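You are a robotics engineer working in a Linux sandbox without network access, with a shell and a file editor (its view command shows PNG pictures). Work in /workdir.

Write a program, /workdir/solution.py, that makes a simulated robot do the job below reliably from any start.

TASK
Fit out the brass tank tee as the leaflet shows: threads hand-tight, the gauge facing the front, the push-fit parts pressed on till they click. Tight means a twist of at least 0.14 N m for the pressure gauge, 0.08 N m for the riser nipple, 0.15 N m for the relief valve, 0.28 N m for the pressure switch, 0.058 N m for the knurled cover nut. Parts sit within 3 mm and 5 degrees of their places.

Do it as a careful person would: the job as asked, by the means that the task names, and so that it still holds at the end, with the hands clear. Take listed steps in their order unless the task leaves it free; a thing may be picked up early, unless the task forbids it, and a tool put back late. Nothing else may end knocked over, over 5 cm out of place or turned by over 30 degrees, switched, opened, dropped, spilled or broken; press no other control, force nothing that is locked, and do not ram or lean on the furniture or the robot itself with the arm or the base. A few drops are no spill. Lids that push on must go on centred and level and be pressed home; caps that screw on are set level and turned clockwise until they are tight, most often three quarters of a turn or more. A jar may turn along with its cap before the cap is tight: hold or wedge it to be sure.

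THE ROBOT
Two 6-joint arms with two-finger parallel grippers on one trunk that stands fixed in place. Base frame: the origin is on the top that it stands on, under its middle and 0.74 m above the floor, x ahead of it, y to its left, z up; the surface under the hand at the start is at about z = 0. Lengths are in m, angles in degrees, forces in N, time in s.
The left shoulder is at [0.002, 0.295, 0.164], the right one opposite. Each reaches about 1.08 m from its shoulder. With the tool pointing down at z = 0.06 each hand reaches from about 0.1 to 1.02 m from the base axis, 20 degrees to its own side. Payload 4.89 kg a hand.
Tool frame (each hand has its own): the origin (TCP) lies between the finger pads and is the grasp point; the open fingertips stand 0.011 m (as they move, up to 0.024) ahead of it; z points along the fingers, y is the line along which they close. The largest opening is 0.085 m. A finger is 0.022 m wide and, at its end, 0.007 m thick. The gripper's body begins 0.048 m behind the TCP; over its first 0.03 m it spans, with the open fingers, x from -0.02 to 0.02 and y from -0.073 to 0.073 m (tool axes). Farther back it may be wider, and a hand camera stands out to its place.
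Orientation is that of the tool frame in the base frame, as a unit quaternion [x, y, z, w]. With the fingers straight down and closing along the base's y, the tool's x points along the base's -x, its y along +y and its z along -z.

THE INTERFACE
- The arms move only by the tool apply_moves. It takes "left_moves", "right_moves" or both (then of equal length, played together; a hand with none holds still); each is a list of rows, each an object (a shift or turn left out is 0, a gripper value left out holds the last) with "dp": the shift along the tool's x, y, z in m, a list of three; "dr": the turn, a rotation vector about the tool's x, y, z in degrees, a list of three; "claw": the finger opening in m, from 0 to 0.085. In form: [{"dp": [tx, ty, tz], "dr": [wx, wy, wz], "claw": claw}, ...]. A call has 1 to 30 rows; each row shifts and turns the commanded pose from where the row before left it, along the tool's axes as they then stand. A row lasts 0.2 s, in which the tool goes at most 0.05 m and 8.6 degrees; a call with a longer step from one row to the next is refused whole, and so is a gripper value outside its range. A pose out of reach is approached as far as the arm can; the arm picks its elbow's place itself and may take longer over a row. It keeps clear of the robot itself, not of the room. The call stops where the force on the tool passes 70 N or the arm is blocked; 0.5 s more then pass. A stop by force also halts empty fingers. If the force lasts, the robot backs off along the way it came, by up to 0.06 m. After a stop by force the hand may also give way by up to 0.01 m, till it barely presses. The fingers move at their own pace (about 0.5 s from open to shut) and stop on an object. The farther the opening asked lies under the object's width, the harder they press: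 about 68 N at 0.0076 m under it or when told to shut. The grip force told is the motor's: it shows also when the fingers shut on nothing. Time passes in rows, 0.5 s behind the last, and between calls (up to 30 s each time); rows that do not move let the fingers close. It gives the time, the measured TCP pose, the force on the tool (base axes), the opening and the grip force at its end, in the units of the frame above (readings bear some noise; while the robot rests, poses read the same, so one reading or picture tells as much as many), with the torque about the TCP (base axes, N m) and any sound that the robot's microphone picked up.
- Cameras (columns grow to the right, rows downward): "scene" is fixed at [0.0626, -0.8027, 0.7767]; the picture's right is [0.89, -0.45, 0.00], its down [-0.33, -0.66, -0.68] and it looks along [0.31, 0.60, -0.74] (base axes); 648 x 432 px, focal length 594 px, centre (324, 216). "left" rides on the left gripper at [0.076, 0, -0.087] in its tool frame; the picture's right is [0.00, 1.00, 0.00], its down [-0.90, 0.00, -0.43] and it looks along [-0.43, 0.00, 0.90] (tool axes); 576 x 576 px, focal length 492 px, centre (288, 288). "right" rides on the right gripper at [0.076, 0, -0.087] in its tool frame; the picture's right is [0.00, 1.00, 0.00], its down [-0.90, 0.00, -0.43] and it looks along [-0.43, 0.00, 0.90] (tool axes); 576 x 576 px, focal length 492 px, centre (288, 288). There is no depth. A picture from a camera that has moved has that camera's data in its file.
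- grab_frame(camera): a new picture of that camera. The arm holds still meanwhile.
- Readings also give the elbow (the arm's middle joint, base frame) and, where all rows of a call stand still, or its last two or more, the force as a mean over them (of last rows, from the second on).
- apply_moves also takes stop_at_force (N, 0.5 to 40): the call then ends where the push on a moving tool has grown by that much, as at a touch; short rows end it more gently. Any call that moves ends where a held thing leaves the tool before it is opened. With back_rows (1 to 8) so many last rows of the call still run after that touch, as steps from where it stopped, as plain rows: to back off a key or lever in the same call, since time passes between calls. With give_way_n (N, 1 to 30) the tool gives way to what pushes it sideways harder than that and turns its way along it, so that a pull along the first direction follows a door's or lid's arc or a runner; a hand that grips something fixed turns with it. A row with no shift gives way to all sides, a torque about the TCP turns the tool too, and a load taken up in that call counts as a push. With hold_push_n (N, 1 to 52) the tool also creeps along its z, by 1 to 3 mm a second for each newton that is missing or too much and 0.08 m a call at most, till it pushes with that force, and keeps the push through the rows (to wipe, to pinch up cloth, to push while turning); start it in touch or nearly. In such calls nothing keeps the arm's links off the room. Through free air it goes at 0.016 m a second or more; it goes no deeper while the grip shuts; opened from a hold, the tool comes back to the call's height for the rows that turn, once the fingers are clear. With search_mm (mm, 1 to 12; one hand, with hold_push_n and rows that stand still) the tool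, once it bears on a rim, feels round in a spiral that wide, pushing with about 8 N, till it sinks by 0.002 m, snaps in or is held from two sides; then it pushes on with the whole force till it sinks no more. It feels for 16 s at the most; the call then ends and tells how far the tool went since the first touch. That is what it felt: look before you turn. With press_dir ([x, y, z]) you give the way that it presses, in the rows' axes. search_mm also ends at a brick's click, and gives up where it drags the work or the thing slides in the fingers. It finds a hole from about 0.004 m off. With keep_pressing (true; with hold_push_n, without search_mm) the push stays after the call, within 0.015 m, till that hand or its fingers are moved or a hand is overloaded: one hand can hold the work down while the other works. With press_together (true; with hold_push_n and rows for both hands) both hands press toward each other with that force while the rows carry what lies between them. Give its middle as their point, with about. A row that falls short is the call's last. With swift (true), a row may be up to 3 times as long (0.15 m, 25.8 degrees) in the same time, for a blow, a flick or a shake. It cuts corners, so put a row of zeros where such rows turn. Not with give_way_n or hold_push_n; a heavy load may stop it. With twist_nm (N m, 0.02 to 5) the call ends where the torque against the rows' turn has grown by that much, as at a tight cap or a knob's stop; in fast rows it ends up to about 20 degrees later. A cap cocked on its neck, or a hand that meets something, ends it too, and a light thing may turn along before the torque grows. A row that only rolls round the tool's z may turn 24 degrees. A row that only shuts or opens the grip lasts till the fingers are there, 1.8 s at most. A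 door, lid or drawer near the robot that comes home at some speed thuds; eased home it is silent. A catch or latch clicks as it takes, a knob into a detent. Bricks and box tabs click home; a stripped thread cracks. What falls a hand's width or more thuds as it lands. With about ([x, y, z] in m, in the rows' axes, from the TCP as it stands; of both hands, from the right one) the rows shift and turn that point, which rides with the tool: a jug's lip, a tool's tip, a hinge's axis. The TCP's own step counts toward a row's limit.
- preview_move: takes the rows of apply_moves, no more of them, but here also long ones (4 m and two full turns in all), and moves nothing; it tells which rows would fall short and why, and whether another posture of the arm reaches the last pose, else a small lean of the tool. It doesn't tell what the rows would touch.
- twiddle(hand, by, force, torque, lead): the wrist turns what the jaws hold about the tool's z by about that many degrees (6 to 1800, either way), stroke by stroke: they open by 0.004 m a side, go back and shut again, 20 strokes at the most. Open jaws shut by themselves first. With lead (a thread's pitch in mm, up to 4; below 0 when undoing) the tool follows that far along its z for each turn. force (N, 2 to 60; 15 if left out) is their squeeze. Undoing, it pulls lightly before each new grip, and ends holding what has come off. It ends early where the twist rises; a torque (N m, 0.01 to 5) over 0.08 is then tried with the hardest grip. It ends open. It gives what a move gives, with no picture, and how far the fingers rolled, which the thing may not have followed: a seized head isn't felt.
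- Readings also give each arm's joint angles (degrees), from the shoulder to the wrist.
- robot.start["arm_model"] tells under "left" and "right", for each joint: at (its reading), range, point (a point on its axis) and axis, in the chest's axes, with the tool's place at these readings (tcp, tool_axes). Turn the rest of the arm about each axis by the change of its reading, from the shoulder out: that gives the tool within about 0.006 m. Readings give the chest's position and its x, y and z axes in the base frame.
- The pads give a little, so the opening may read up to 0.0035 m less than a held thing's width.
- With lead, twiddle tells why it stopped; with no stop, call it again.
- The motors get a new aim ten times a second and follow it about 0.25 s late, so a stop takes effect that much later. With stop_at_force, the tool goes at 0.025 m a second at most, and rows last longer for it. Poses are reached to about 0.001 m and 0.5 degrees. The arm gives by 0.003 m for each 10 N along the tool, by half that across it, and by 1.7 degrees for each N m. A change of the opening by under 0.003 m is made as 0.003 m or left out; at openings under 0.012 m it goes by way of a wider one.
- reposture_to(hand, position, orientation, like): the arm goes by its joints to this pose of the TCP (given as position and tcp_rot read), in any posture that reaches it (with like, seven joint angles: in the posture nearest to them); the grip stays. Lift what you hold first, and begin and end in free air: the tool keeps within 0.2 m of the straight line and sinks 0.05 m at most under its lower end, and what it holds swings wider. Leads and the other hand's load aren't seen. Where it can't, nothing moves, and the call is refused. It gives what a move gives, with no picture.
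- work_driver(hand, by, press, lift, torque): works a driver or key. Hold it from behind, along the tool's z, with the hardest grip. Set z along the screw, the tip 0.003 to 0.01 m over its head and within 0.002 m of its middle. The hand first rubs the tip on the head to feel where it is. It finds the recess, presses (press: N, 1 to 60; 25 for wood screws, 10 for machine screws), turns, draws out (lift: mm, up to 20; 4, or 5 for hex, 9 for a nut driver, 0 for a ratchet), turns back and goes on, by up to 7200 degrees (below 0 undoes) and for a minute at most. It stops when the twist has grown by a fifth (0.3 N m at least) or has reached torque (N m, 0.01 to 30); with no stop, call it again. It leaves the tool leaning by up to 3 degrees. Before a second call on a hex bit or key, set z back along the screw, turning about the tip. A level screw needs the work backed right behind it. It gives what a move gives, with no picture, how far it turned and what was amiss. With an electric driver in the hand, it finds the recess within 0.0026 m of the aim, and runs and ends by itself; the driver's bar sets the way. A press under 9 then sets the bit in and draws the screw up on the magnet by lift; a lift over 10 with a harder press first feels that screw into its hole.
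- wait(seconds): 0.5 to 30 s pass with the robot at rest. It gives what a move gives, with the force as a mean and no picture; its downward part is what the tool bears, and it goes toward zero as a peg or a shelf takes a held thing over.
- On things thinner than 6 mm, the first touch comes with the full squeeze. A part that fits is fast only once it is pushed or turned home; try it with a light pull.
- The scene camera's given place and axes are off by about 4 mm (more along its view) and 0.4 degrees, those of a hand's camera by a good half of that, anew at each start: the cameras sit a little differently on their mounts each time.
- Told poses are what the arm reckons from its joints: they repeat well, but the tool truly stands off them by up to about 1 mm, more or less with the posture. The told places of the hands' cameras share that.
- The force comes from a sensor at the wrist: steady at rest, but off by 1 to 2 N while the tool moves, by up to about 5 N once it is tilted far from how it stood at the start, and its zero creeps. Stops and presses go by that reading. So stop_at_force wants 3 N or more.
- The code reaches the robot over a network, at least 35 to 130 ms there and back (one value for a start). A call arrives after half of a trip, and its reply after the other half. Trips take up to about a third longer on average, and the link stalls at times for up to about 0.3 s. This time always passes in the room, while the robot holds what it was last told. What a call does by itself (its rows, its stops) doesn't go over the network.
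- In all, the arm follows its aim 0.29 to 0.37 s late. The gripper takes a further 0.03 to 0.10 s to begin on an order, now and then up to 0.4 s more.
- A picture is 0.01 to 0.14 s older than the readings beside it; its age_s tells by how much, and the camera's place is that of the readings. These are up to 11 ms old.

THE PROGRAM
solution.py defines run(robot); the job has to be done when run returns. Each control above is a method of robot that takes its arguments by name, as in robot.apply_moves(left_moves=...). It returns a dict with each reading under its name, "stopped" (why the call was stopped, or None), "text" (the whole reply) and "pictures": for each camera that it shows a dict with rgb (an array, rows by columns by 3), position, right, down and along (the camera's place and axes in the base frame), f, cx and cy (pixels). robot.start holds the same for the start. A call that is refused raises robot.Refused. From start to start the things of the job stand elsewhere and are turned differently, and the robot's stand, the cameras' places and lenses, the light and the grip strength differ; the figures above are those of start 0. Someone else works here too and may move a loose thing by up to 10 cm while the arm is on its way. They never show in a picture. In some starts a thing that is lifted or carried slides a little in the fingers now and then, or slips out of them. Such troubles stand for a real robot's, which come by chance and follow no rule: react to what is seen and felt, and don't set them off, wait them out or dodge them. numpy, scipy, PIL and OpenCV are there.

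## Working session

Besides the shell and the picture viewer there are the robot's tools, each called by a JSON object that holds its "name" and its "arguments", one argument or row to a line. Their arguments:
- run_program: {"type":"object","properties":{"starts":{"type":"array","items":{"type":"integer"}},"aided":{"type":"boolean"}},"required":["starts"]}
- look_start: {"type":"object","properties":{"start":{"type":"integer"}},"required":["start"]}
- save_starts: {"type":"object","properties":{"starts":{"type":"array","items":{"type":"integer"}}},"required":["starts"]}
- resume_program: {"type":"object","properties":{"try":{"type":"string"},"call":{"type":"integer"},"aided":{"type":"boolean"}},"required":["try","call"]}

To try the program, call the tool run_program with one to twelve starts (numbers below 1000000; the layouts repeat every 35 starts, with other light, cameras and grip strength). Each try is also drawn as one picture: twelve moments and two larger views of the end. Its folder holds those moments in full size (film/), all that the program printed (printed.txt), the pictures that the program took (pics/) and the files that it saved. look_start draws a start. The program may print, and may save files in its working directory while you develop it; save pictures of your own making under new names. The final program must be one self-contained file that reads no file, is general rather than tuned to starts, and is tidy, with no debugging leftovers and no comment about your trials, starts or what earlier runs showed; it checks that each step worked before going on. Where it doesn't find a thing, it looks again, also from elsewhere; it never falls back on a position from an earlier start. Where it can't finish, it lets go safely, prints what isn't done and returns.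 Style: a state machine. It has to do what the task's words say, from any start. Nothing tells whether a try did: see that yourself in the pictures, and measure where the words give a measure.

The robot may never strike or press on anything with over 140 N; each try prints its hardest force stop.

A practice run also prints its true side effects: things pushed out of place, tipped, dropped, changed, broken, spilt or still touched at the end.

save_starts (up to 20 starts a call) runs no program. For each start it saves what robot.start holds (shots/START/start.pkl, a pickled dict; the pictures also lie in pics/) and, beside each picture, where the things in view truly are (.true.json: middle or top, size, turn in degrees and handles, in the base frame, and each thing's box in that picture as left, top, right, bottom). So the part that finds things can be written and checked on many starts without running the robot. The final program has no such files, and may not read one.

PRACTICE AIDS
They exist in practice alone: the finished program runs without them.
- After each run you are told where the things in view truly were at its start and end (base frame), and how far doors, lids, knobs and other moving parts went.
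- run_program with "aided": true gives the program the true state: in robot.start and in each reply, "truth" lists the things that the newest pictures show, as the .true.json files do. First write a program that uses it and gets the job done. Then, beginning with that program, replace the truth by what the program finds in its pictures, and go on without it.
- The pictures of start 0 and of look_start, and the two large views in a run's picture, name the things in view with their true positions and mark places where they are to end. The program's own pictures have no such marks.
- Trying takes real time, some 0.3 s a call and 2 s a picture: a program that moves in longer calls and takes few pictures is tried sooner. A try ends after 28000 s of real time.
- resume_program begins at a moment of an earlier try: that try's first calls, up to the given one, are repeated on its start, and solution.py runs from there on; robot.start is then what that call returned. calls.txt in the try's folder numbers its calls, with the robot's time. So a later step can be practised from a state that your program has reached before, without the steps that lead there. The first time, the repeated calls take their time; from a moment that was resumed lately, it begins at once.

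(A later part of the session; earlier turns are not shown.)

```bash
cd /workdir && cat src/e_vision.py src/g_find.py
```

```text
# ---------------------------------------------------------------- seeing

# Spans of lightness, blueness and redness, as logarithms relative to the bench's wood.
TINTS = {
    'brass': ((-2.2, 0.3), (-2.0, -0.3), (-0.2, 0.55)),
    'grey': ((-1.4, 0.6), (0.14, 0.6), (-0.3, 0.0)),
    'dark': ((-4.0, -0.7), (0.05, 0.7), (-0.35, 0.08)),
    'drab': ((-4.0, 0.6), (0.12, 0.7), (-0.35, 0.03)),
    'blue': ((-3.0, 0.1), (0.52, 2.0), (-1.0, 0.05)),
    'red': ((-2.2, 0.1), (-0.7, 0.3), (0.55, 1.5)),
}
COOL = {'grey', 'dark', 'drab'}
# How far a fit may be expected to move a pose: along x, y, z in m and about them in degrees.
UPRIGHT = (0.01, 0.01, 0.0001, 0.05, 0.05, 15)
TIPPED = (0.01, 0.01, 0.001, 6, 6, 15)
FALLEN = (0.01, 0.01, 0.003, 8, 8, 15)
SEATED = (0.0015, 0.0015, 0.0001, 0.05, 0.05, 8)
GRIPPED = (0.002, 0.0003, 0.0007, 0.1, 0.1, 0.1)
SLID = (0.005, 0.0003, 0.006, 0.5, 8, 0.3)
ROLLED = (0.0005, 0.0005, 0.0005, 0.3, 0.3, 8)
MOUNTING = (0.002, 0.002, 0.004, 0.3, 0.3, 0.3)
HINT, SURE = 0.27, 0.42  # likenesses: worth a closer look, and taken as found


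def sample(image, pixels):
    flat = np.asarray(pixels, np.float32).reshape(-1, 2)
    rows = np.resize(flat, (-(-len(flat) // 1024), 1024, 2))
    values = cv2.remap(image, rows, None, cv2.INTER_LINEAR, borderMode=cv2.BORDER_REPLICATE)
    return values.reshape(-1, *image.shape[2:])[:len(flat)].reshape(pixels.shape[:-1] + image.shape[2:])


class View:
    """What a hand's camera can see while its arm has the given joints."""

    def __init__(self, hand, joints):
        lens = hand.cell.robot.start['pictures'][hand.name]
        self.focal, self.centre = lens['f'], np.array([lens['cx'], lens['cy']]) - 0.5
        self.hand, self.told = hand, hand.arm.forward(joints)[0][0] @ CAMERA_MOUNT
        self.balls, self.radii = hand.balls(joints)

    @property
    def pose(self):
        return self.told @ self.hand.mount

    @property
    def eye(self):
        return self.pose[:3, 3]

    def project(self, points):
        local = (points - self.eye) @ self.pose[:3, :3]
        return local[..., :2] / np.maximum(local[..., 2:], 1e-3) * self.focal + self.centre

    def frames(self, pixels):
        return (np.abs(pixels - self.centre) < self.centre - 4).all(-1)

    def shows(self, points, others, margin=-0.0004):
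        """Whether points lie in the picture, hidden neither by the robot nor by other things."""
        balls, radii, rays = self.balls[0] - self.eye, self.radii + 0.0015, points - self.eye
        along = unit(rays) @ balls.T
        inside = radii ** 2 - (balls ** 2).sum(1) + along ** 2
        enter = along - np.sqrt(np.abs(inside))
        hidden = (inside > 0) & (enter > 0.02) & (enter < np.linalg.norm(rays, axis=1)[:, None])
        return self.frames(self.project(points)) & ~hidden.any(1) & others.in_sight(self.eye, points, -margin)


class Picture(View):
    """A picture from a hand's camera as the robot stands now."""

    def __init__(self, hand, data=None):
        super().__init__(hand, hand.joints)
        data = data or hand.cell.call('grab_frame', camera=hand.name)['pictures'][hand.name]
        self.image = cv2.GaussianBlur(data['rgb'].astype(np.float32), (0, 0), 0.6)
        self.told = shift(*data['position'])
        self.told[:3, :3] = Rotation.from_matrix(np.c_[data['right'], data['down'], data['along']]).as_matrix()
        balls, radii = hand.other.balls(hand.other.joints)
        self.balls, self.radii = np.concatenate([self.balls, balls], axis=1), np.r_[self.radii, radii]

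    @cached_property
    def tints(self):
        """For each colour, how well each pixel fits it, from 0 to 1. Glare passes for brass."""
        smooth = cv2.GaussianBlur(self.image, (0, 0), 0.8)
        red, green, blue = np.log(smooth + 8).transpose(2, 0, 1)
        traits = np.stack([(red + green) / 2, blue - (red + green) / 2, red - green], axis=2)
        wood = traits[(np.abs(traits[..., 1:] - [-0.38, 0.17]) < [0.2, 0.15]).all(2)]
        if len(wood):
            traits -= np.median(wood[wood[:, 0] >= np.median(wood[:, 0])], axis=0)
        traits[..., 1] += np.interp(traits[..., 0], (-2.0, -0.5, 0.0, 0.3), (0.25, 0, 0, -0.35)) * (traits[..., 1] < 0.05)
        maps = {}
        for name, spans in TINTS.items():
            low, high = np.float32(spans).T
            maps[name] = np.clip(0.5 + (np.minimum(traits - low, high - traits) / np.float32([0.4, 0.16, 0.1])).min(2), 0, 1)
        glare = np.clip(np.maximum((smooth[..., 0] - 234) / 18, (traits[..., 0] - 0.18) / 0.12), 0, 0.8)
        maps['brass'] = cv2.morphologyEx(np.maximum(maps['brass'], glare), cv2.MORPH_CLOSE, np.ones((3, 3)))
        return maps

    def spots(self, colour, height, spacing):
        """Grid points at a height on which the picture shows a colour."""
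        pixels = 2.0 * np.argwhere(self.tints[colour][::2, ::2] > 0.7)[:, ::-1]
        rays = np.c_[(pixels - self.centre) / self.focal, np.ones(len(pixels))] @ self.pose[:3, :3].T
        rays = rays[unit(rays)[:, 2] < -0.25]
        points = self.eye + rays * (height - self.eye[2]) / rays[:, 2:]
        return np.unique(np.round(points * [1, 1, 0] / spacing), axis=0) * spacing + height * Z

    def colouring(self, shape, poses, others=None):
        """How well the colours agree with a shape at each pose, up to 1; its colour all around it counts against it."""
        total, weight = np.zeros(len(poses)), np.full(len(poses), 1e-9)
        views = np.einsum('nji,nj->ni', poses[:, :3, :3], self.eye - poses[:, :3, 3]) - shape.middle
        bearing = (views @ BEARINGS.T).argmax(1)
        for colour in shape.looks.keys() & TINTS.keys():
            points, normals, showing = shape.looks[colour]
            # Upright faces mirror the bench, which spoils a cool colour.
            facing = showing[bearing] * (np.clip(poses[:, 2, :3] @ normals.T, 0.15, 1) if colour in ('grey', 'drab', 'blue') else 1)
            placed = points @ poses[:, :3, :3].transpose(0, 2, 1) + poses[:, None, :3, 3]
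            pixels = self.project(placed)
            shown = self.frames(pixels) if others is None else self.shows(placed.reshape(-1, 3), others).reshape(facing.shape)
            damping = np.sqrt(facing.sum(1) + 2)
            total += (facing * shown * (2 * sample(self.tints[colour], pixels) - 1)).sum(1) / damping
            weight += (facing * np.where(shown, 1, 0.5)).sum(1) / damping
        centres = poses[:, :3, :3] @ shape.middle + poses[:, :3, 3]
        ring = self.project(centres[:, None] + 0.7 * shape.size * RING[::4, :2] @ self.pose[:3, :2].T)
        return total / weight - 0.6 * (sample(self.tints[shape.colour], ring) * self.frames(ring)).mean(1)

    def outline(self, shape, pose, others):
        """The points and directions of a shape's edges that the picture shows."""
        distance = np.linalg.norm(apply(pose, shape.middle) - self.eye)
        points, ways = shape.outline(apply(inverse(pose), self.eye), max(3 * distance / self.focal, shape.size / 120))
        points, ways = apply(pose, points), ways @ pose[:3, :3].T
        shown = self.shows(points, others)
        return points[shown], ways[shown]

    def edges(self, points, ways, reach):
        """For each point of an outline: its normal in the picture, the offset to a real edge, and that edge's contrast."""
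        pixels = self.project(points)
        along = unit(self.project(points + 1e-4 * ways) - pixels)
        normals = along[:, ::-1] * [1, -1]
        offsets = np.arange(-reach - 1.5, reach + 1.6, 0.5)
        line = pixels[:, None] + normals[:, None] * offsets[:, None]
        profile = sum(sample(self.image, line + k * along[:, None]) for k in (-1, 0, 1)) / 3
        slope = np.linalg.norm(profile[:, 4:] - profile[:, :-4], axis=2)
        before, here, after, offsets = slope[:, :-2], slope[:, 1:-1], slope[:, 2:], offsets[3:-3]
        contrast = here / (profile[:, 3:-3].mean(2) + 25) * ((here > before) & (here >= after))
        best = np.arange(len(points)), (np.sqrt(contrast) * np.exp(-(offsets / reach) ** 2)).argmax(1)
        finer = 0.25 * (before - after)[best] / np.minimum((before - 2 * here + after)[best], -1e-6)
        return normals, offsets[best[1]] + np.clip(finer, -0.25, 0.25), contrast[best]

    def leverage(self, points, normals, frame):
        """Pixels that outline points move along their normals for a unit of each of a frame's six freedoms."""
        moved = [apply(frame @ nudge(step) @ inverse(frame), points) for step in 1e-4 * np.eye(6)]
        return ((self.project(np.array(moved)) - self.project(points)) * normals).sum(2).T / 1e-4

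    def support(self, shape, pose, others):
        """The share of a shape's outline on which the picture has an edge."""
        points, ways = self.outline(shape, pose, others)
        if len(points) < 12:
            return 0.0
        _, offsets, contrast = self.edges(points, ways, 4)
        return np.mean(np.exp(-(offsets / 1.5) ** 2) * np.clip(contrast / 0.15, 0, 1))

    def likeness(self, shape, pose, others):
        """How surely the picture shows a shape at a pose, from 0 to 1: by edges and colours, or by very clear edges alone."""
        support, colouring = self.support(shape, pose, others), self.colouring(shape, pose[None], others)[0]
        return support * max(np.sqrt(max(colouring + 0.25, 0) / 1.25), 0.55 * support)

    def confirms(self, shape, pose, others):
        """Whether a shape shows where it is expected, even if in shade or glare."""
        return self.likeness(shape, pose, others) > HINT or self.support(shape, pose, others) > SURE


def fit(shape, pose, pictures, others, spread, slack, axes=np.eye(4), calibrate=False):
    """Move a shape, by up to about slack, till its outline lies on edges; with calibrate, the camera's mount too."""
    frame = shift(*apply(pose, shape.middle) - axes[:3, 3]) @ axes
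    hand, state, fitted = pictures[0].hand, np.zeros(12), pose
    stiffness = np.diag(1 / np.r_[spread, MOUNTING if calibrate else np.full(6, 1e-9)] ** 2)
    state[6:] = calibrate * deviation(np.eye(4), hand.mount)
    widest = slack * pictures[0].focal / np.linalg.norm(frame[:3, 3] - pictures[0].eye)
    for reach in np.geomspace(max(widest, 4), 2.5, 6):
        rows, offsets, weights = [], [], []
        for picture in pictures:
            points, ways = picture.outline(shape, fitted, others)
            if len(points):
                normals, offset, contrast = picture.edges(points, ways, reach)
                rows.append(np.c_[picture.leverage(points, normals, frame), -picture.leverage(points, normals, picture.pose)])
                offsets.append(offset)
                weights.append(np.clip(contrast / 0.25, 0, 1) * min(1, 60 / len(points)))
        if not rows:
            break
        rows, offsets, weights, step = np.concatenate(rows), np.concatenate(offsets), np.concatenate(weights), np.zeros(12)
        for _ in range(6):
            weighted = rows.T * weights / (1 + ((offsets - rows @ step) / (0.3 * reach)) ** 2) ** 2
            step = np.linalg.solve(weighted @ rows + stiffness, weighted @ offsets - stiffness @ state)
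        state += step
        fitted = frame @ nudge(state[:6]) @ inverse(frame) @ pose
        if calibrate:
            hand.mount = nudge(state[6:])
    return fitted @ turn(Z, -deviation(pose, fitted)[5]) if shape.plain else fitted


def refit(shape, pose, picture, others, spread, slack, axes=np.eye(4)):
    """The better of a narrow and a wide fit."""
    fits = [fit(shape, pose, [picture], others, spread, reach, axes) for reach in (slack / 4, slack)]
    return max(fits, key=lambda fitted: picture.likeness(shape, fitted, others))


def fit_heading(shape, pose, picture, others, spread):
    """A pose turned about its own axis to where the most of its outline lies on edges."""
    fits = [fit(shape, pose @ turn(Z, yaw), [picture], others, spread, 0.003) for yaw in range(-48, 49, 8)]
    return max(fits, key=lambda fitted: picture.support(shape, fitted, others) - 0.001 * abs(deviation(pose, fitted)[5]))


def fit_in_hand(shape, hold, picture, others):
    """The pose of a held part: as it was gripped, a little slid, or, if neither shows, slid far or swung between the pads."""
    tool = picture.hand.measured

    def attempt(sunk, swing, spread, slack, handicap):
        start = tool @ shift(z=sunk) @ turn(Y, swing) @ hold
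        pose = refit(shape, start, picture, others, spread, slack, tool)
        return picture.likeness(shape, pose, others) - handicap, picture.support(shape, pose, others), pose

    fits = [attempt(0, 0, GRIPPED, 0.003, 0), attempt(0, 0, SLID, 0.008, 0.08), attempt(0.007, 0, SLID, 0.008, 0.08)]
    if max(fits, key=itemgetter(0))[1] < 0.46:
        fits += [attempt(sunk, swing, SLID, 0.006, 0.1 + 0.003 * abs(swing))
                 for sunk, swing in product((-0.004, 0.003, 0.01, 0.016), range(-30, 31, 15))]
    return max(fits, key=itemgetter(0))[2]


def spun(shape, pose, picture, others, spread):
    """A sided shape turned about its axis, and end for end if it lies, to where it fits best."""
    middle = shift(z=shape.middle[2])
    ends = [np.eye(4)] + [middle @ turn(X, 180) @ inverse(middle)] * int(abs(pose[2, 2]) < 0.3)
    poses = np.array([pose @ end @ turn(Z, yaw) for end in ends for yaw in range(0, 360, 6)])
    lowest = (poses[:, 2, :3] @ shape.corners.T).min(1) + poses[:, 2, 3]
    best = (picture.colouring(shape, poses) - (lowest < -0.004)).argmax()
    return max(pose, fit(shape, poses[best], [picture], others, spread, 0.003), key=lambda p: picture.likeness(shape, p, others))


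def guesses(shape, rests, yaws, picture, others, allowed):
    """Rough poses at which the colours of a picture agree with a shape in one of its rests."""
    spacing, anchor = min(shape.size / 9, 0.015), shape.looks[shape.colour][0].mean(0)
    alike = Shape(ROOM[1:2] + [s for s in others.solids if s.colour == shape.colour or {s.colour, shape.colour} <= COOL])
    poses = []
    for rest in rests:
        spots = picture.spots(shape.colour, apply(rest, anchor)[2], spacing)
        ground = spots * [1, 1, 0] + apply(rest, shape.corners)[:, 2].min() * Z
        spots = spots[allowed(spots) & (others.distances(ground).min(0) < 0.002)]
        behind = picture.eye + (spots - picture.eye) * picture.eye[2] / (picture.eye[2] - spots[:, 2:])
        spots = spots[picture.shows(spots, others, 0.004) & picture.shows(behind, alike, 0.004)]
        for yaw in (0,) if shape.plain and abs(rest[2, 2]) > 0.99 else yaws:
            turned = turn(Z, yaw) @ rest
            poses.append(np.tile(turned, (len(spots), 1, 1)))
            poses[-1][:, :3, 3] += spots - apply(turned, anchor)
    poses = np.concatenate(poses)
    if not len(poses):
        return []
    scores = np.concatenate([picture.colouring(shape, poses[k:k + 2000]) for k in range(0, len(poses), 2000)])
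    centres, rough = poses[:, :3, :3] @ anchor + poses[:, :3, 3], []
    for count in (6, 2, 2, 2, 2):
        if scores.max() < -0.15:
            break
        here = np.flatnonzero(np.linalg.norm(centres - centres[scores.argmax()], axis=1) < min(shape.size, 0.1) / 2)
        here = here[np.argsort(-scores[here])]
        firsts = np.sort(np.unique(poses[here, 2, :3].round(2), axis=0, return_index=True)[1])
        rough += list(poses[here[firsts[:count]]])
        scores[here] = -1
    for index, pose in enumerate(rough):
        for scale in (1, 1, 0.5, 0.3):
            centre, steps = shift(*apply(pose, anchor)), scale * NEIGHBOURS * [spacing / 2, spacing / 2, 0.4 * (yaws[1] - yaws[0])]
            near = np.array([shift(x, y) @ centre @ turn(Z, yaw) @ inverse(centre) @ pose for x, y, yaw in steps])
            rough[index] = pose = near[picture.colouring(shape, near).argmax()]
    return rough


def sightings(shape, poses, picture, others):
    """Rough poses fitted to the edges of a picture: (likeness, pose), the best first."""
    found = []
    for pose in poses:
        spread = UPRIGHT if abs(pose[2, 2]) > 0.99 else TIPPED
        pose = refit(shape, pose, picture, others, spread, min(shape.size / 6, 0.022))
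        found.append(spun(shape, pose, picture, others, spread) if shape.sided else pose)
    return ranked(shape, found, [picture], others)


def agreed(shape, poses, pictures, others):
    """Poses, and those that lie also end for end, fitted to pictures from several sides at once."""
    middles = [shift(*apply(pose, shape.corners).mean(0)) for pose in poses]
    turned = [middle @ turn(Z, 180) @ inverse(middle) @ pose for middle, pose in zip(middles, poses) if abs(pose[2, 2]) < 0.5]
    return ranked(shape, [fit(shape, pose, pictures, others, FALLEN, 0.006) for pose in (*poses, *turned)], pictures, others)


def ranked(shape, poses, pictures, others):
    """(Likeness, pose) for those of the poses that are distinct and not inside another thing, the best first."""
    found, skin = [], shape.skin(shape.size / 12)[0]
    for pose in poses:
        distinct = all(np.abs(apply(pose - other, skin)).max() > 0.001 for _, other in found)
        sunk = (others.distances(apply(pose, skin)).min(0) < -0.0055).mean()
        if distinct and sunk < (0.35 if pose[2, 2] > 0.99 else 0.1):  # an upright part may stand in a hole
            shares = np.array([picture.shows(apply(pose, skin), others).mean() for picture in pictures])
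            found.append((np.mean([picture.likeness(shape, pose, others) for picture in pictures] * np.minimum(shares / 0.5, 1)), pose))
    return sorted(found, key=lambda sighting: -sighting[0])


# ---------------------------------------------------------------- finding

ANY_WAY, FACING = range(0, 360, 20), range(-30, 31, 10)


def look(cell, points, distance, others, hands=None, yaws=range(0, 360, 30), avoid=()):
    """A picture from a place that shows as many of the points as can be, and not from the places in avoid."""
    target, options = points.mean(0), []
    scales = (1.0, 1.35) if distance < 0.4 else (1.0, 0.8)
    for hand in hands or cell.hands:
        stances = [*product(yaws, (10, -10, -25, 28), scales), *product(yaws, (-70, -50, 28), (1.1, 1.9) if distance < 0.25 else ())]
        turns = [turn(Z, yaw) @ DOWN @ turn(Y, tilt) @ CAMERA_MOUNT for yaw, tilt, _ in stances]
        poses = [shift(*target) @ shift(*-camera[:3, 3]) @ camera @ shift(z=-distance * stance[2]) @ inverse(CAMERA_MOUNT)
                 for camera, stance in zip(turns, stances)]
        joints = hand.arm.solve(np.array(poses))
        for index in np.flatnonzero(hand.room(joints, TRAVEL_GAP, alone=True) >= 0):
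            view, (_, tilt, scale) = View(hand, joints[index]), stances[index]
            shown = view.shows(points, others, 0.002).mean()
            effort = np.abs(joints[index] - hand.joints) @ [1, 0.5, 0.5, 0.3, 0.3, 0.2] + 300 * np.linalg.norm(target - hand.arm.foot)
            stale = sum(np.linalg.norm(view.eye - eye) < 0.5 * distance for eye in avoid)
            if shown > 0:
                options.append((shown - effort / 1500 - abs(tilt) / 300 - 0.4 * abs(scale - 1) - 0.4 * stale, view, joints[index]))
    options.sort(key=lambda option: -option[0])
    for _, view, joints in islice((option for option in options if option[1].hand.can_pan(option[2])), 8):
        with suppress(Setback):
            view.hand.travel(view.told @ inverse(CAMERA_MOUNT), sight=np.linspace(view.eye, target, 12))
            return Picture(view.hand)
    return None


def on_bench(cell, points):
    tee = cell.things['tee'].pose
    flat = points[:, :2] if tee is None else apply(inverse(tee), points)[:, :2]
    low, high = ((0.0, -0.7), (0.75, 0.7)) if tee is None else BENCH
    return ((flat > low) & (flat < high)).all(1)


def sweep(cell, near, distance, album):
    """The album's pictures, then new ones till all the bench that can be seen has been, outward from near."""
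    unseen = np.array(list(product(np.arange(-0.1, 0.71, 0.03), np.arange(-0.9, 0.9, 0.03), [0.012])))
    unseen = unseen[on_bench(cell, unseen) & (cell.scenery().distances(unseen)[1:].min(0) > 0.008)]
    for index in range(len(album) + 30):
        if index >= len(album):
            if not len(unseen):
                return
            apart = np.linalg.norm(unseen[:, None] - unseen, axis=2)
            worth = np.exp(-(apart / (0.4 * distance)) ** 2).sum(1) ** 0.5 / (0.3 + np.linalg.norm(unseen - near, axis=1))
            apart = apart[worth.argmax()]
            picture = look(cell, unseen[apart < 0.45 * distance], distance, cell.scenery())
            unseen = unseen[apart > (0.04 if picture else 0.1)]
            if picture is None:
                continue
            album.append(picture)
        picture = album[min(index, len(album) - 1)]
        yield picture
        near_enough = np.linalg.norm(unseen - picture.eye, axis=1) < 1.35 * distance
        unseen = unseen[~(near_enough & picture.shows(unseen, cell.scenery(), 0.012))]


def around(shape, pose):
    return [shift(*step) @ pose for step in NEIGHBOURS[::3] * min(shape.size / 25, 0.015)]


def locate(cell, thing, rests, yaws=ANY_WAY, shape=None, album=None, distances=(0.52, 0.33), likely=()):
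    """Find a thing: likely places and pictures of the bench give hints, and close looks at each hint decide. Returns whether it was found."""
    shape, others, refuted = shape or thing.shape, cell.scenery(thing), []
    near = thing.fell if thing.fell is not None else thing.pose[:3, 3] if thing.pose is not None else 0.35 * X
    sides, likely = 1 if thing.fell is None else 3, [pose for pose in (*likely, thing.pose) if pose is not None]
    for hand in cell.hands:
        if hand.opening < 0.08 and hand.room(hand.joints, CLOSE_GAP, 0.085)[0] > 0:
            hand.grip(0.085)

    def seen(picture, *hints):
        rough = guesses(shape, rests, yaws, picture, others, lambda points: on_bench(cell, points))
        return sightings(shape, [*hints, *rough], picture, others)

    def hints():
        yield from ((SURE, pose) for pose in likely)
        for distance, pictures in zip(distances, ([] if album is None else album, [])):
            for picture in sweep(cell, near, distance, pictures):
                yield from seen(picture)

    for likeness, pose in hints():
        centre, pictures, pool = apply(pose, shape.middle), [], []
        if likeness < HINT or sum(np.linalg.norm(centre - spot) < 0.015 for spot in refuted) >= 1 + (likeness > SURE):
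            continue
        if len(refuted) >= 20:
            break
        refuted.append(centre)
        for _ in range(sides + 2):
            points = apply(pose, shape.skin(shape.size / 7)[0])
            close = look(cell, points[points[:, 2] > 0.004], np.clip(1.15 * shape.size, 0.22, 0.6), others, avoid=[p.eye for p in pictures])
            if close is None and likeness > SURE and thing.pose is None:
                thing.pose = pose
                raise Setback(f'the {thing.name} cannot be seen from close by')
            found = seen(close, *likely, *around(shape, pose)) if close else []
            if not found or found[0][0] < HINT:
                break
            if np.linalg.norm(apply(found[0][1] - pose, shape.middle)) > max(0.015, shape.size / 4 * (sides > 1)):
                likeness, pose = found[0]
                pictures, pool = [], []
                continue
            pictures.append(close)
            pool += [pose for _, pose in found[:5]]
            likeness, pose = (agreed(shape, pool, pictures[-sides:], others) or found if sides > 1 else found)[0]
            if likeness > SURE and len(pictures) >= sides:
                thing.pose, thing.sure, thing.seen = pose, True, close
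                return True
    return False


def calibrate(hand):
    """Learn how a hand's camera sits from pictures of the tee taken all round it. Returns the tee's pose."""
    cell, tee = hand.cell, hand.cell.things['tee']
    others, pictures = cell.scenery(tee), []
    points = apply(tee.pose @ shift(y=-0.04 * hand.arm.side, z=0.078), 0.02 * RING[::8] * [1, 4, 0])
    for yaw, distance in zip((0, 90, 180, 270), (0.21, 0.34, 0.21, 0.24)):
        pictures.append(look(cell, points, distance, others, [hand], (yaw, yaw - 20, yaw + 20)))
    pictures, pose = [picture for picture in pictures if picture], tee.pose
    if len(pictures) >= 3:
        for slack in (0.006, 0.002):
            pose = fit(tee.shape, pose, pictures, others, UPRIGHT, slack, calibrate=True)
        if np.median([picture.support(tee.shape, pose, others) for picture in pictures]) > SURE:
            return pose
    hand.mount = np.eye(4)
    raise Setback(f'the {hand.name} camera could not be checked on the tee')


def survey(cell, album):
    """Find the tee, the leaflet and the racks, calibrate the cameras, and then place the racks' parts exactly."""
    things, level = cell.things, [np.eye(4)]
    loaded = {name: Shape(SHAPES[name].solids + [solid for part, slot in slots.items() for solid in SHAPES[part].placed(slot)], colour)
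              for name, (colour, slots) in RACKS.items()}

    def stock(name):
        for part, slot in RACKS[name][1].items():
            things[part].pose, things[part].sure = things[name].pose @ slot, True

    for name in ('tee', 'leaflet', *RACKS):
        if not things[name].sure and not locate(cell, things[name], level, FACING, loaded.get(name), album):
            raise Setback(f'the {name} was not found')
        if name in RACKS:
            stock(name)
    poses = [calibrate(hand) for hand in cell.hands]
    things['tee'].pose = poses[0] @ nudge(deviation(*poses) / 2)
    for name, (_, slots) in RACKS.items():
        rack, others = things[name], cell.scenery(things[name], *map(things.get, slots))
        rack.pose = refit(loaded[name], rack.pose, rack.seen, others, UPRIGHT, 0.008)
        stock(name)


def usual_rests(cell, thing):
    """How a part may be found: standing, or lying if it is apt to; once it has fallen, any way up and on any flat top."""
    if thing.fell is None:
        return thing.shape.rests[:6 if thing.shape.sided else 1]
    tops = {round(solid.pose[2, 3] + solid.half[2], 4) for solid in cell.scenery(thing).solids[len(ROOM):]
            if solid.sharp and solid.half[:2].min() > 0.025 and solid.pose[2, 2] > 0.99}
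    return [shift(z=top) @ rest for top in {0, *tops} for rest in thing.shape.rests]


def track(cell, thing, hand):
    """Check in a new picture that a thing is still where it was, and better its pose. Returns the picture."""
    picture, others, shape = Picture(hand), cell.scenery(thing), thing.shape
    spread = UPRIGHT if abs(thing.pose[2, 2]) > 0.99 else TIPPED
    pose = refit(shape, thing.pose, picture, others, spread, 0.006)
    if picture.likeness(shape, pose, others) < SURE:
        fits = [fit(shape, start, [picture], others, spread, 0.002) for start in around(shape, thing.pose)]
        pose = max(pose, *fits, key=lambda fitted: picture.likeness(shape, fitted, others) + 0.5 * picture.support(shape, fitted, others)
                   - 15 * np.linalg.norm(apply(fitted - thing.pose, shape.middle)))
    if not picture.confirms(shape, pose, others):
        thing.sure = False
        raise Setback(f'the {thing.name} is no longer where it was')
    thing.pose = pose
    return picture
```

```bash
cd /workdir && cat dev/spy.py dev/short.py dev/wrong.py dev/drop.py; cat lg.sh; ls; ls runs 2>/dev/null | tail -20
```

```text
# ================================================================ development logging (not part of the final program)
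import pickle, time
np.set_printoptions(precision=4, suppress=True, linewidth=200)
LOG = open('log.txt', 'w'); T0 = time.time(); KNOWN = {}; PICS = []; JOB = []; SAID = set()
TRUE = {'pressure gauge':'gauge','riser nipple':'nipple','relief valve':'relief','pressure switch':'switch','switch cover':'cover','knurled cover nut':'nut',
        'push-fit ball valve':'valve','blue pipe stub':'pipe','push-fit end cap':'cap','leaflet':'leaflet'}
def say(*a):
    LOG.write(' '.join(str(x) for x in a) + '\n'); LOG.flush()
def tr(k):
    t = KNOWN.get(k); return f"true {t['centre']} y{wrap(t['yaw'] + 90):.0f} t{t['tilt']} z{t['foot_top_z'][0]}" if t else ''
def ps(p):
    return None if p is None else f"{(p[:3, 3] * 1000).round(1)} y{heading(p):.1f} up{p[2, :3].round(2)}"
def wrapped(owner, name):
    def deco(f):
        old = owner[name] if isinstance(owner, dict) else getattr(owner, name)
        new = lambda *a, **k: f(old, *a, **k)
        new.__name__ = name
        owner.__setitem__(name, new) if isinstance(owner, dict) else setattr(owner, name, new)
    return deco
G = globals()
@wrapped(Cell, 'call')
def _(old, cell, tool, **k):
    r = old(cell, tool, **k)
    for t in r.get('truth') or []:
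        if t['name'] in TRUE: KNOWN[TRUE[t['name']]] = t
    if tool == 'reposture_to': say('    reposture', k['hand'], r['stopped'], r[k['hand'] + '_joint angles'])
    if tool == 'apply_moves':
        h = 'left' if 'left_moves' in k else 'right'; o = {a: b for a, b in k.items() if not a.endswith('moves')}
        extra = [l for l in r['text'].split('\n') if l.startswith(('heard', 'stops so', 'the left tool', 'the right tool'))]
        if 'out of reach' in r['text'] or 'blocked' in (r['stopped'] or ''): say('    !!', [l for l in r['text'].split('\n') if 'out of reach' in l or 'blocked' in l], r['left_joint angles'], r['right_joint angles'], r[h+'_grip_width'])
        extra = [l for l in extra if l not in SAID or l.startswith('heard')]; SAID.update(extra)
        o.pop('press_dir', None)
        if 'twist_nm' in o: o['twist_nm'] = round(o['twist_nm'], 2)
        if 'search_mm' in o: o = {'search': o['hold_push_n']}; extra = [l for l in r['text'].split('\n') if 'left_' not in l and 'right_' not in l and not l.startswith(('t:', 'chest', 'stops so', 'stopped'))]
        if r['stopped'] or extra or 'search' in o or 'hold_push_n' in o or 'twist_nm' in o:
            say('    .', h[0], o, f"p{r[h+'_position']} r{r[h+'_joint angles'][6]} F{r[h+'_ft_force']} M{r[h+'_moment'][2]} w{r[h+'_grip_width']}", (r['stopped'] or '').split('hand): ')[-1][:40], extra or '')
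    return r
@wrapped(Picture, '__init__')
def _(old, self, hand, data=None):
    cell = hand.cell
    data = data or cell.call('grab_frame', camera=hand.name)['pictures'][hand.name]
    old(self, hand, data); self.n = len(PICS); job = JOB[0] if JOB else None
    PICS.append(dict(hand=hand.name, pic={**data, 'rgb': cv2.imencode('.jpg', data['rgb'][..., ::-1], [cv2.IMWRITE_JPEG_QUALITY, 97, cv2.IMWRITE_JPEG_SAMPLING_FACTOR, cv2.IMWRITE_JPEG_SAMPLING_FACTOR_444])[1]},
                     reply={k: v for k, v in cell.reply.items() if k not in ('pictures', 'arm_model', 'text')}, mounts=[h.mount for h in cell.hands], known=dict(KNOWN),
                     things={k: (t.pose, t.hold) for k, t in cell.things.items()}, state=job and (job.now, job.steps and job.step.part)))
@wrapped(G, 'sightings')
def _(old, shape, poses, picture, *a):
    t = time.time(); r = old(shape, poses, picture, *a)
    name = next((k for k, s in SHAPES.items() if s is shape), 'rack')
    if r and r[0][0] > 0.15: say('    see', name, picture.n, [f'{l:.2f} {(p[:2, 3] * 1000).round().astype(int)}' for l, p in r[:3] if l > 0.15], f'{time.time() - t:.1f}s')
    return r
@wrapped(G, 'refit')
def _(old, shape, pose, picture, others, spread, slack, axes=np.eye(4)):
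    p = old(shape, pose, picture, others, spread, slack, axes)
    if JOB[0].now not in ('look_around', 'find'):
        d = deviation(shift(*pose[:3, 3] - axes[:3, 3]) @ axes, p @ inverse(pose) @ shift(*pose[:3, 3] - axes[:3, 3]) @ axes)
        say('    fit', picture.n, f'L{picture.likeness(shape, p, others):.2f} s{picture.support(shape, p, others):.2f}', (d[:3] * 1000).round(1), d[3:].round(1), ps(p), tr(JOB[0].step.part))
    return p
@wrapped(G, 'fit_heading')
def _(old, shape, pose, picture, others, spread):
    p = old(shape, pose, picture, others, spread); say('    heading', picture.n, f's{picture.support(shape, p, others):.2f}', ps(p), tr(JOB[0].step.part)); return p
@wrapped(G, 'fit_in_hand')
def _(old, shape, hold, picture, others):
    JOB[0].now = 'find'; p = old(shape, hold, picture, others); JOB[0].now = 'carry'; d = deviation(np.eye(4), inverse(picture.hand.measured) @ p @ inverse(hold))
    say('    inhand', picture.n, f'L{picture.likeness(shape, p, others):.2f} s{picture.support(shape, p, others):.2f}', (d[:3] * 1000).round(1), d[3:].round(1), ps(p), tr(JOB[0].step.part)); return p
@wrapped(G, 'locate')
def _(old, cell, thing, *a, **k):
    r = old(cell, thing, *a, **k); say('  located' if r else '  NOT FOUND', thing.name, r and thing.seen.n, ps(thing.pose), tr(thing.name)); return r
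@wrapped(G, 'calibrate')
def _(old, hand):
    r = old(hand); d = deviation(np.eye(4), hand.mount); say('  calibrated', hand.name, (d[:3] * 1000).round(1), d[3:].round(2), ps(r)); return r
for name in [n for n, f in vars(Job).items() if callable(f) and f.__code__.co_argcount == 1 and n not in ('run', 'lower', 'go_on')]:
    @wrapped(Job, name)
    def _(old, job, name=name):
        if name == 'pick': say('  plan', job.plan.final, 'grip', ps(job.plan.grip), 'goal', ps(job.plan.goal))
        job.now = name; say(name, job.steps and job.step.part, job.plan and job.hand.name, f"t={job.cell.reply['t']:.0f} real={time.time() - T0:.0f}",
                            f'lag{job.lag:.1f} h{job.height * 1000:.1f} w{job.hand.opening:.4f}' if job.plan and job.steps and job.thing.hold is not None else '')
        try: return old(job)
        except Setback as e: say('SETBACK', name, e, job.plan and f'w{job.hand.opening}', job.steps and tr(job.step.part)); raise
def run(robot):
    job = Job(robot); job.now = 'start'; JOB.append(job)
    try: job.run()
    finally:
        say('END', {k: tr(k) for k in KNOWN})
        pickle.dump(dict(start={k: v for k, v in robot.start.items()}, pics=PICS), open('pics.pkl', 'wb'))
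PATIENCE = 9; LIMIT = 4500
@wrapped(Cell, 'call')
def _(old, cell, tool, **k):
    if time.time() - T0 > LIMIT: say('TIME IS UP'); raise TimeoutError
    return old(cell, tool, **k)

# practice: first fittings are put on askew
PATIENCE = 7; DONE = set()
for name in ('start_thread', 'slide_on'):
    @wrapped(Job, name)
    def _(old, job):
        if job.step.part in WRONG and job.step.part not in DONE:
            DONE.add(job.step.part); goal = job.plan.goal; job.plan.goal = goal @ turn(Z, WRONG[job.step.part])
            job.hand.line(shift(z=0.05) @ job.plan.goal @ inverse(job.thing.hold), 0.01)
            try: return old(job)
            finally: job.plan.goal = goal
        return old(job)
@wrapped(Job, 'release')
def _(old, job):
    if job.step.part in LOOSEN and job.step not in job.fitted:
        job.turn_part(-22, 2, 1.0); job.let_go(job.plan.goal); job.hand.line(shift(z=0.075) @ job.hand.pose, 0.02); job.fitted.append(job.step)
        return job.go_on
    if job.step.part == 'switch' and job.step not in job.fitted: job.jolted = bool(LOOSEN)
    return old(job)
WRONG, LOOSEN = {}, ()
run0 = run
def run(robot):
    global WRONG, LOOSEN
    if next(t for t in robot.start['truth'] if t['name'] == 'pressure gauge')['centre'][1] < 0.15: WRONG = {'gauge': 10, 'relief': -10, 'valve': 12}
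    else: WRONG, LOOSEN = {'switch': -8, 'valve': -12}, ('gauge', 'relief')
    run0(robot)

# practice drops: each part is let go once on its way, then found and stood up again
PATIENCE = 7; LIMIT = 5000; DROPPED = set(); FIT = set(); SKIP = set(); RNG = []
@wrapped(Cell, 'call')
def _(old, cell, tool, **k):
    if time.time() - T0 > LIMIT: say('TIME IS UP'); raise TimeoutError
    return old(cell, tool, **k)
@wrapped(Hand, 'run')
def _(old, hand, legs):
    if hand.load and hand.load.name not in DROPPED and legs:
        RNG[:] = RNG or [np.random.default_rng(int(abs(hand.cell.robot.start['right_position'][0]) * 1e4) + SEED)]
        DROPPED.add(hand.load.name); cut = RNG[0].integers(1, sum(map(len, legs)) + 1); part = []
        for leg in legs:
            if cut > 0: part.append(leg[:cut]); cut -= len(leg)
        old(hand, part); say('DROP', hand.load.name, ps(hand.pose))
        load, hand.load = hand.load, None; hand.grip(hand.opening + 0.012); hand.cell.call('wait', seconds=1); hand.load = load; hand.grip(0)
        return
    return old(hand, legs)
@wrapped(Job, 'pick')
def _(old, job):
    if job.plan.final and job.step.part in DROPPED and job.step.part not in FIT:
        say('RECOVERED', job.step.part, job.tries[job.step.part], ps(job.thing.pose), tr(job.step.part)); return skip(job)
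    return old(job)
def skip(job):
    job.steps.pop(0); job.tried = []
    return job.find if job.steps else job.finish
@wrapped(Job, 'find')
def _(old, job):
    if job.step.part in SKIP: return skip(job)
    if job.tries[job.step.part] >= PATIENCE:
        say('GAVE UP', job.step.part, tr(job.step.part)); return skip(job)
    return old(job)
def seat(job):
    step, T = job.step, np.eye(4)
    while True:
        T = shift(*step.seat) @ T
        if step.base == 'tee': return job.cell.things['tee'].pose @ T
        step = next(s for s in STEPS if s.part == step.base)
Job.seat = property(seat); SEED = 0
@wrapped(G, 'agreed')
def _(old, shape, poses, pictures, others):
    t = time.time(); r = old(shape, poses, pictures, others)
    say('    agreed', [p.n for p in pictures], [f'{l:.2f} {ps(p)}' for l, p in r[:2]], f'{time.time() - t:.1f}s'); return r
#!/bin/bash
# lg.sh RUN FROM_PATTERN LINES
sed -n "/$2/,\$p" /workdir/runs/$1/log.txt | grep -v "^    see" | head -${3:-40} | sed -E "s/the force on the tool changed by as much ?/STOPF/; s/the torque grew by the amount asked; the ?/STOPT/; s/\{'stop_at_force': ([0-9]+)\}/f\1/; s/\{'twist_nm': ([0-9.]+)\}/t\1/; s/, /,/g; s/ +/ /g; s/up\[ ?-?0\. -?0\. 1\. ?\]//; s/the (left|right) tool went since the first touch//; s/'//g" | cut -c1-${4:-200}
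__pycache__
dev
last.sh
lg.sh
mk.sh
pics
runs
shots
solution.py
src
start0
viz
040_start38
040_start62
040_start75
041_start214
041_start44
041_start63
041_start65
041_start73
041_start90
042_start44
043_start3
043_start65
044_start350
044_start351
044_start356
044_start357
044_start358
044_start44
045_start350
045_start357
```

```bash
cd /workdir && cat last.sh; for r in 044_start350 044_start351 044_start356 044_start357 044_start358 044_start44; do echo "== $r"; cat runs/$r/printed.txt | head -8; tail -2 runs/$r/log.txt | cut -c1-100; done; ./lg.sh 044_start351 "^tighten switch" 70 150 | grep -v "^ *fit" | tail -32
```

```text
#!/bin/bash
ls -d /workdir/runs/* | sort | tail -1
== 044_start350
All parts are fitted.
finish [] right t=1213 real=1617 
END {'cover': 'true [0.317, -0.16, 0.218] y-178 t0 z0.192', 'gauge': 'true [0.317, -0.075, 0.11] y0 
== 044_start351
end cap: the cap is no longer where it was
All parts are fitted.
finish [] left t=1222 real=1622 
END {'cover': 'true [0.315, -0.01, 0.218] y-177 t0 z0.192', 'gauge': 'true [0.317, 0.075, 0.11] y0 t
== 044_start356
ball valve: it has moved
All parts are fitted.
finish [] right t=1183 real=1569 
END {'gauge': 'true [0.317, -0.075, 0.11] y0 t0 z0.072', 'relief': 'true [0.313, -0.245, 0.109] y0 t
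== 044_start357
All parts are fitted.
finish [] left t=1219 real=1629 
END {'cover': 'true [0.317, -0.011, 0.218] y2 t0 z0.192', 'gauge': 'true [0.317, 0.075, 0.11] y0 t0 
== 044_start358
riser nipple: the nipple slipped out of the fingers
riser nipple: it was not found
riser nipple: it was not found
riser nipple: it was not found
Not done: riser nipple, relief valve, pressure switch, switch cover, knurled cover nut, ball valve, blue pipe, end cap
finish nipple None t=1318 real=1610 
END {'cover': 'true [0.389, -0.226, 0.026] y153 t0 z0.0', 'gauge': 'true [0.267, 0.025, 0.11] y0 t0 
== 044_start44
pressure switch: the switch slipped out of the fingers
pressure switch: the left arm did not get there: out of reach
pressure switch: it has moved
All parts are fitted.
finish [] left t=1729 real=2239 
END {'cover': 'true [0.316, -0.059, 0.218] y173 t0 z0.192', 'gauge': 'true [0.317, 0.025, 0.11] y0 t
 . r t1.0 p[0.3159,-0.0107,0.2171] r127.4 F[0.0,-0.4,-0.5] M0.53 w0.0461 
 . r t1.0 p[0.3159,-0.0107,0.2171] r128.0 F[0.1,-0.8,-0.3] M0.52 w0.0461 
 . r t1.0 p[0.3159,-0.0107,0.2171] r128.6 F[0.1,-0.4,-0.1] M0.52 w0.0461 
 . r t1.0 p[0.3159,-0.0107,0.2171] r129.2 F[0.0,-0.2,-0.6] M0.52 w0.0461 
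 . r t1.0 p[0.3159,-0.0107,0.2171] r129.8 F[0.2,-0.2,0.0] M0.52 w0.0461 
release switch right t=733 real=912 lag2.2 h1.6 w0.0461
check switch right t=736 real=914 
find cover right t=736 real=916 
choose_grip cover None t=736 real=916 
 plan True grip [ 0. 0. 45.] y-90.0 up[ 0. 0. -1.] goal [315.4 -10.8 192. ] y-177.6 
pick cover right t=736 real=916 
carry cover right t=753 real=936 lag13.9 h-120.1 w0.0562
slide_on cover right t=766 real=957 lag0.1 h49.5 w0.0562
 . r f4 p[0.3155,-0.0098,0.2373] r-50.4 F[-0.8,0.4,0.5] M0.0 w0.0562 STOPF
release cover right t=771 real=965 lag0.1 h-0.6 w0.0562
check cover right t=774 real=968 
find nut right t=774 real=969 
choose_grip nut None t=774 real=969 
 plan True grip [ 0. 0. 28.] y-84.4 up[ 0. 0. -1.] goal [315.4 -10.8 244. ] y137.4 
pick nut right t=774 real=970 
carry nut right t=793 real=992 lag217.0 h-171.6 w0.0151
start_thread nut right t=800 real=1007 lag-0.1 h50.0 w0.0151
 . r {hold_push_n: 8,press_dir: [8.638102465401909e-05,0.0013525291781710314,0.9999990816011486]} p[0.316,-0.0102,0.2762] r-10.8 F[0.4,-4.1,7.1] M0.0 
 . r t0.3 p[0.3159,-0.0103,0.2761] r3.0 F[0.5,-3.2,7.5] M0.01 w0.0148 
 . r f18 p[0.316,-0.0106,0.2762] r2.9 F[-0.3,0.1,-0.7] M0.01 w0.0148 STOPF
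tighten nut right t=810 real=1028 lag-14.0 h5.4 w0.0148
 . r t0.1 p[0.3157,-0.0109,0.2778] r-26.7 F[-0.7,0.2,-0.4] M0.01 w0.0151 
 . r t0.1 p[0.3157,-0.011,0.2775] r111.7 F[-0.4,1.0,0.1] M0.01 w0.0148 
 . r t0.1 p[0.3161,-0.0106,0.2772] r166.0 F[-0.4,0.4,-0.2] M0.01 w0.0148 
 . r t0.1 p[0.316,-0.0105,0.2768] r-27.2 F[3.0,3.7,0.0] M0.02 w0.0155 
 . r t0.1 p[0.3159,-0.011,0.2766] r111.8 F[1.5,-1.2,-2.9] M0.01 w0.0155 
 . r t0.1 p[0.3161,-0.0111,0.2766] r166.1 F[-0.6,0.2,-3.8] M0.01 w0.0155 
```

```bash
cd /workdir && ./lg.sh 045_start350 "^unscrew" 24 170
```

```text
unscrew gauge left t=325 real=281 lag9.7 h1.8 w0.0227
 . l t0.48 p[0.3169,-0.0745,0.135] r52.0 F[-1.8,3.5,0.9] M-0.06 w0.0227 
 . l t0.48 p[0.3159,-0.0745,0.1353] r135.9 F[-2.5,4.1,3.2] M-0.03 w0.0227 
 . l t0.48 p[0.3157,-0.0748,0.1354] r165.7 F[-4.9,1.9,3.5] M-0.03 w0.0227 
 . l f25 p[0.3157,-0.0748,0.1354] r165.7 F[-2.6,3.7,0.4] M-0.01 w0.0227 STOPF
 . l t0.48 p[0.3177,-0.075,0.1358] r68.1 F[2.4,3.3,2.7] M-0.03 w0.0227 
 . l t0.48 p[0.3164,-0.0736,0.1363] r151.1 F[-3.7,7.2,4.4] M-0.03 w0.0227 
 . l t0.48 p[0.316,-0.0736,0.1364] r165.7 F[-5.3,10.4,4.5] M-0.03 w0.0227 
 . l f25 p[0.316,-0.0736,0.1364] r165.8 F[-1.6,4.3,0.8] M-0.01 w0.0227 STOPF
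 . l t0.48 p[0.3178,-0.0739,0.1365] r68.4 F[1.2,10.8,1.4] M-0.04 w0.0227 
 . l t0.48 p[0.3153,-0.0731,0.1371] r151.7 F[-7.3,13.2,2.9] M-0.03 w0.0227 
 . l t0.48 p[0.3148,-0.0734,0.1371] r166.3 F[-9.7,11.5,3.3] M-0.02 w0.0227 
 . l f25 p[0.3148,-0.0734,0.1371] r166.4 F[0.2,1.2,0.4] M0.0 w0.0227 STOPF
 . l t0.48 p[0.317,-0.0752,0.1372] r69.7 F[0.1,0.4,0.0] M-0.01 w0.0227 
 . l t0.48 p[0.3164,-0.0743,0.1375] r153.8 F[-1.7,3.6,1.4] M-0.05 w0.0227 
 . l t0.48 p[0.3162,-0.0743,0.1375] r165.7 F[-2.0,3.5,0.8] M-0.03 w0.0227 
 . l f25 p[0.3162,-0.0743,0.1375] r165.7 F[-4.7,7.5,-0.1] M0.02 w0.0227 STOPF
 . l t0.48 p[0.3175,-0.0739,0.1377] r68.3 F[0.5,5.6,1.0] M-0.05 w0.0227 
 . l t0.48 p[0.3154,-0.0738,0.1381] r151.2 F[-5.2,9.9,5.3] M-0.04 w0.0227 
 . l t0.48 p[0.3151,-0.0741,0.1381] r166.2 F[-7.7,7.9,4.4] M-0.05 w0.0227 
 . l {} p[0.3151,-0.0739,0.1596] r166.2 F[-3.3,3.7,-5.2] M-0.03 w0.0227 the force on the tool passed its limit a [stops so far: 1,the hardest at 70 N]
carry gauge left t=449 real=385 lag207.6 h26.6 w0.0227
 . l {} p[0.316,-0.0757,0.1902] r23.5 F[0.4,0.5,0.7] M-0.01 w0.0 the held thing left the tool; the comman 
SETBACK carry the gauge slipped out of the fingers w0.0 true [0.316,-0.074,0.113] y79 t0 z0.075
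```

```bash
cd /workdir && for r in 044_start350 044_start351 044_start356 044_start357; do echo == $r; for p in gauge relief switch; do sed -n "/^tighten $p/,/^release $p/p" runs/$r/log.txt | sed -E 's/.* r(-?[0-9.]+) F.* M(-?[0-9.]+) w[0-9.]+ ?(.?).*/\1:\2\3/; s/^release [a-z]+ [a-z]+ t=[0-9]+ real=[0-9]+ (lag[-0-9.]+).*/\1/' | tail -14 | tr '\n' ' '; echo; done; done
```

```text
== 044_start350
-52.3:0.01  -54.8:0.04  -166.1:0.02  -166.1:0.04  -19.4:0.0  -52.2:0.04  -54.6:0.03  -165.8:0.05  -165.9:0.0  -19.0:0.1  -41.6:0.05t -41.6:0.28  -41.6:0.55  lag-0.2 
-101.7:0.03  -98.2:0.04  119.0:-0.02  165.9:-0.02  -73.1:0.02  -39.7:0.02  -38.7:0.03  166.6:0.04  -13.1:0.12  9.2:-0.1t 9.2:0.01  9.3:0.27  9.3:0.62  lag-0.4 
92.2:0.09  124.9:0.08  127.0:0.08  166.1:0.06  92.0:0.2  108.6:0.03t 108.7:0.24  108.7:0.55  109.4:0.55  110.0:0.54  110.6:0.55  111.2:0.55  111.9:0.54  lag2.3 
== 044_start351
-65.2:0.05  -67.7:0.05  -166.1:0.06  -165.6:0.01  -32.6:0.03  -65.3:0.05  -67.8:0.04  -165.9:0.0  -166.1:0.06  -32.4:0.13  -55.7:-0.02t -55.7:0.27  -55.7:0.62  lag-0.8 
-166.4:0.04  12.1:0.13  -5.6:-0.05t -5.6:0.26  -6.1:0.32  -6.6:0.32  -7.2:0.32  -7.7:0.3  -8.4:0.31  -8.9:0.3  -9.6:0.3  -10.1:0.29  -10.3:0.47  lag-0.4 
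142.5:0.05  144.8:0.07  166.3:0.07  109.4:0.2  125.9:0.01t 126.1:0.22  126.1:0.52  126.8:0.51  127.4:0.53  128.0:0.52  128.6:0.52  129.2:0.52  129.8:0.52  lag2.2 
== 044_start356
-52.9:0.03  -54.5:0.05  -165.6:0.03  -166.0:0.02  -19.2:0.02  -52.4:0.04  -54.8:0.02  -165.9:0.05  -166.1:0.05  -19.1:0.09  -41.5:0.03t -41.6:0.25  -41.6:0.61  lag-0.2 
166.0:0.04  -100.6:0.03  -97.9:0.04  125.6:0.05  165.9:0.0  -73.0:0.05  -40.7:0.05  -38.4:0.04  165.8:0.04  -12.9:0.12  9.0:-0.04t 9.0:0.27  9.1:0.57  lag-0.2 
124.9:0.08  127.3:0.08  166.0:0.06  92.0:0.07  124.2:0.09  126.6:0.07  166.3:0.08  91.9:0.17  111.2:-0.03t 111.2:0.01  111.3:0.25  111.5:0.52  112.3:0.54  lag1.8 
== 044_start357
-64.8:0.04  -67.3:0.04  -165.9:0.04  -166.2:0.03  -32.3:0.04  -65.3:0.01  -67.7:0.03  -166.3:0.04  -165.6:0.06  -32.2:0.08  -54.8:0.06t -54.9:0.28  -54.9:0.61  lag-0.3 
-165.8:0.04  101.0:0.04  97.6:0.05  -126.3:0.04  -166.6:0.02  72.6:0.04  39.5:0.02  37.2:0.06  -166.6:0.02  12.4:0.1  -9.9:0.02t -9.9:0.27  -9.9:0.6  lag-0.1 
142.6:0.09  145.0:0.09  165.8:0.09  109.9:0.07  142.7:0.09  144.7:0.08  166.3:0.06  109.5:0.2  128.2:-0.12t 128.4:0.17  128.7:0.17  128.8:0.54  129.5:0.54  lag2.5 
```

```bash
cd /workdir && grep -l -i "crack" runs/*/printed.txt runs/*/log.txt 2>/dev/null | head; grep -h "heard" runs/*/log.txt | grep -o "heard: [a-z ,]*" | sort | uniq -c; python3 - <<'E'
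import glob,re
best={}
for f in glob.glob('/workdir/runs/*/log.txt'):
    part=None
    for l in open(f):
        m=re.match(r'([a-z_]+) (\w+) (left|right) t=',l)
        if m: part=m.group(2); st=m.group(1)
        m=re.search(r' M(-?[0-9.]+) w',l)
        if m and part and st in('tighten','start_thread'): best.setdefault(part,[]).append((abs(float(m.group(1))),f.split('/')[-2]))
for k,v in best.items(): print(k,sorted(v)[-4:])
E
```

```text
     58 heard: snap
     17 heard: thud
      4 heard: thud, thud
      1 heard: thud, thud, thud
gauge [(0.62, '044_start358'), (0.63, '041_start65'), (0.76, '035_start39'), (0.77, '035_start49')]
nipple [(0.3, '044_start351'), (0.31, '027_start72'), (0.34, '035_start68'), (0.35, '044_start357')]
relief [(0.75, '035_start49'), (0.76, '041_start63'), (0.8, '035_start68'), (0.9, '045_start357')]
switch [(0.56, '040_start38'), (0.56, '040_start38'), (0.59, '040_start75'), (0.59, '041_start214')]
nut [(0.18, '044_start350'), (0.19, '041_start73'), (0.22, '039_start52'), (0.29, '044_start357')]
```

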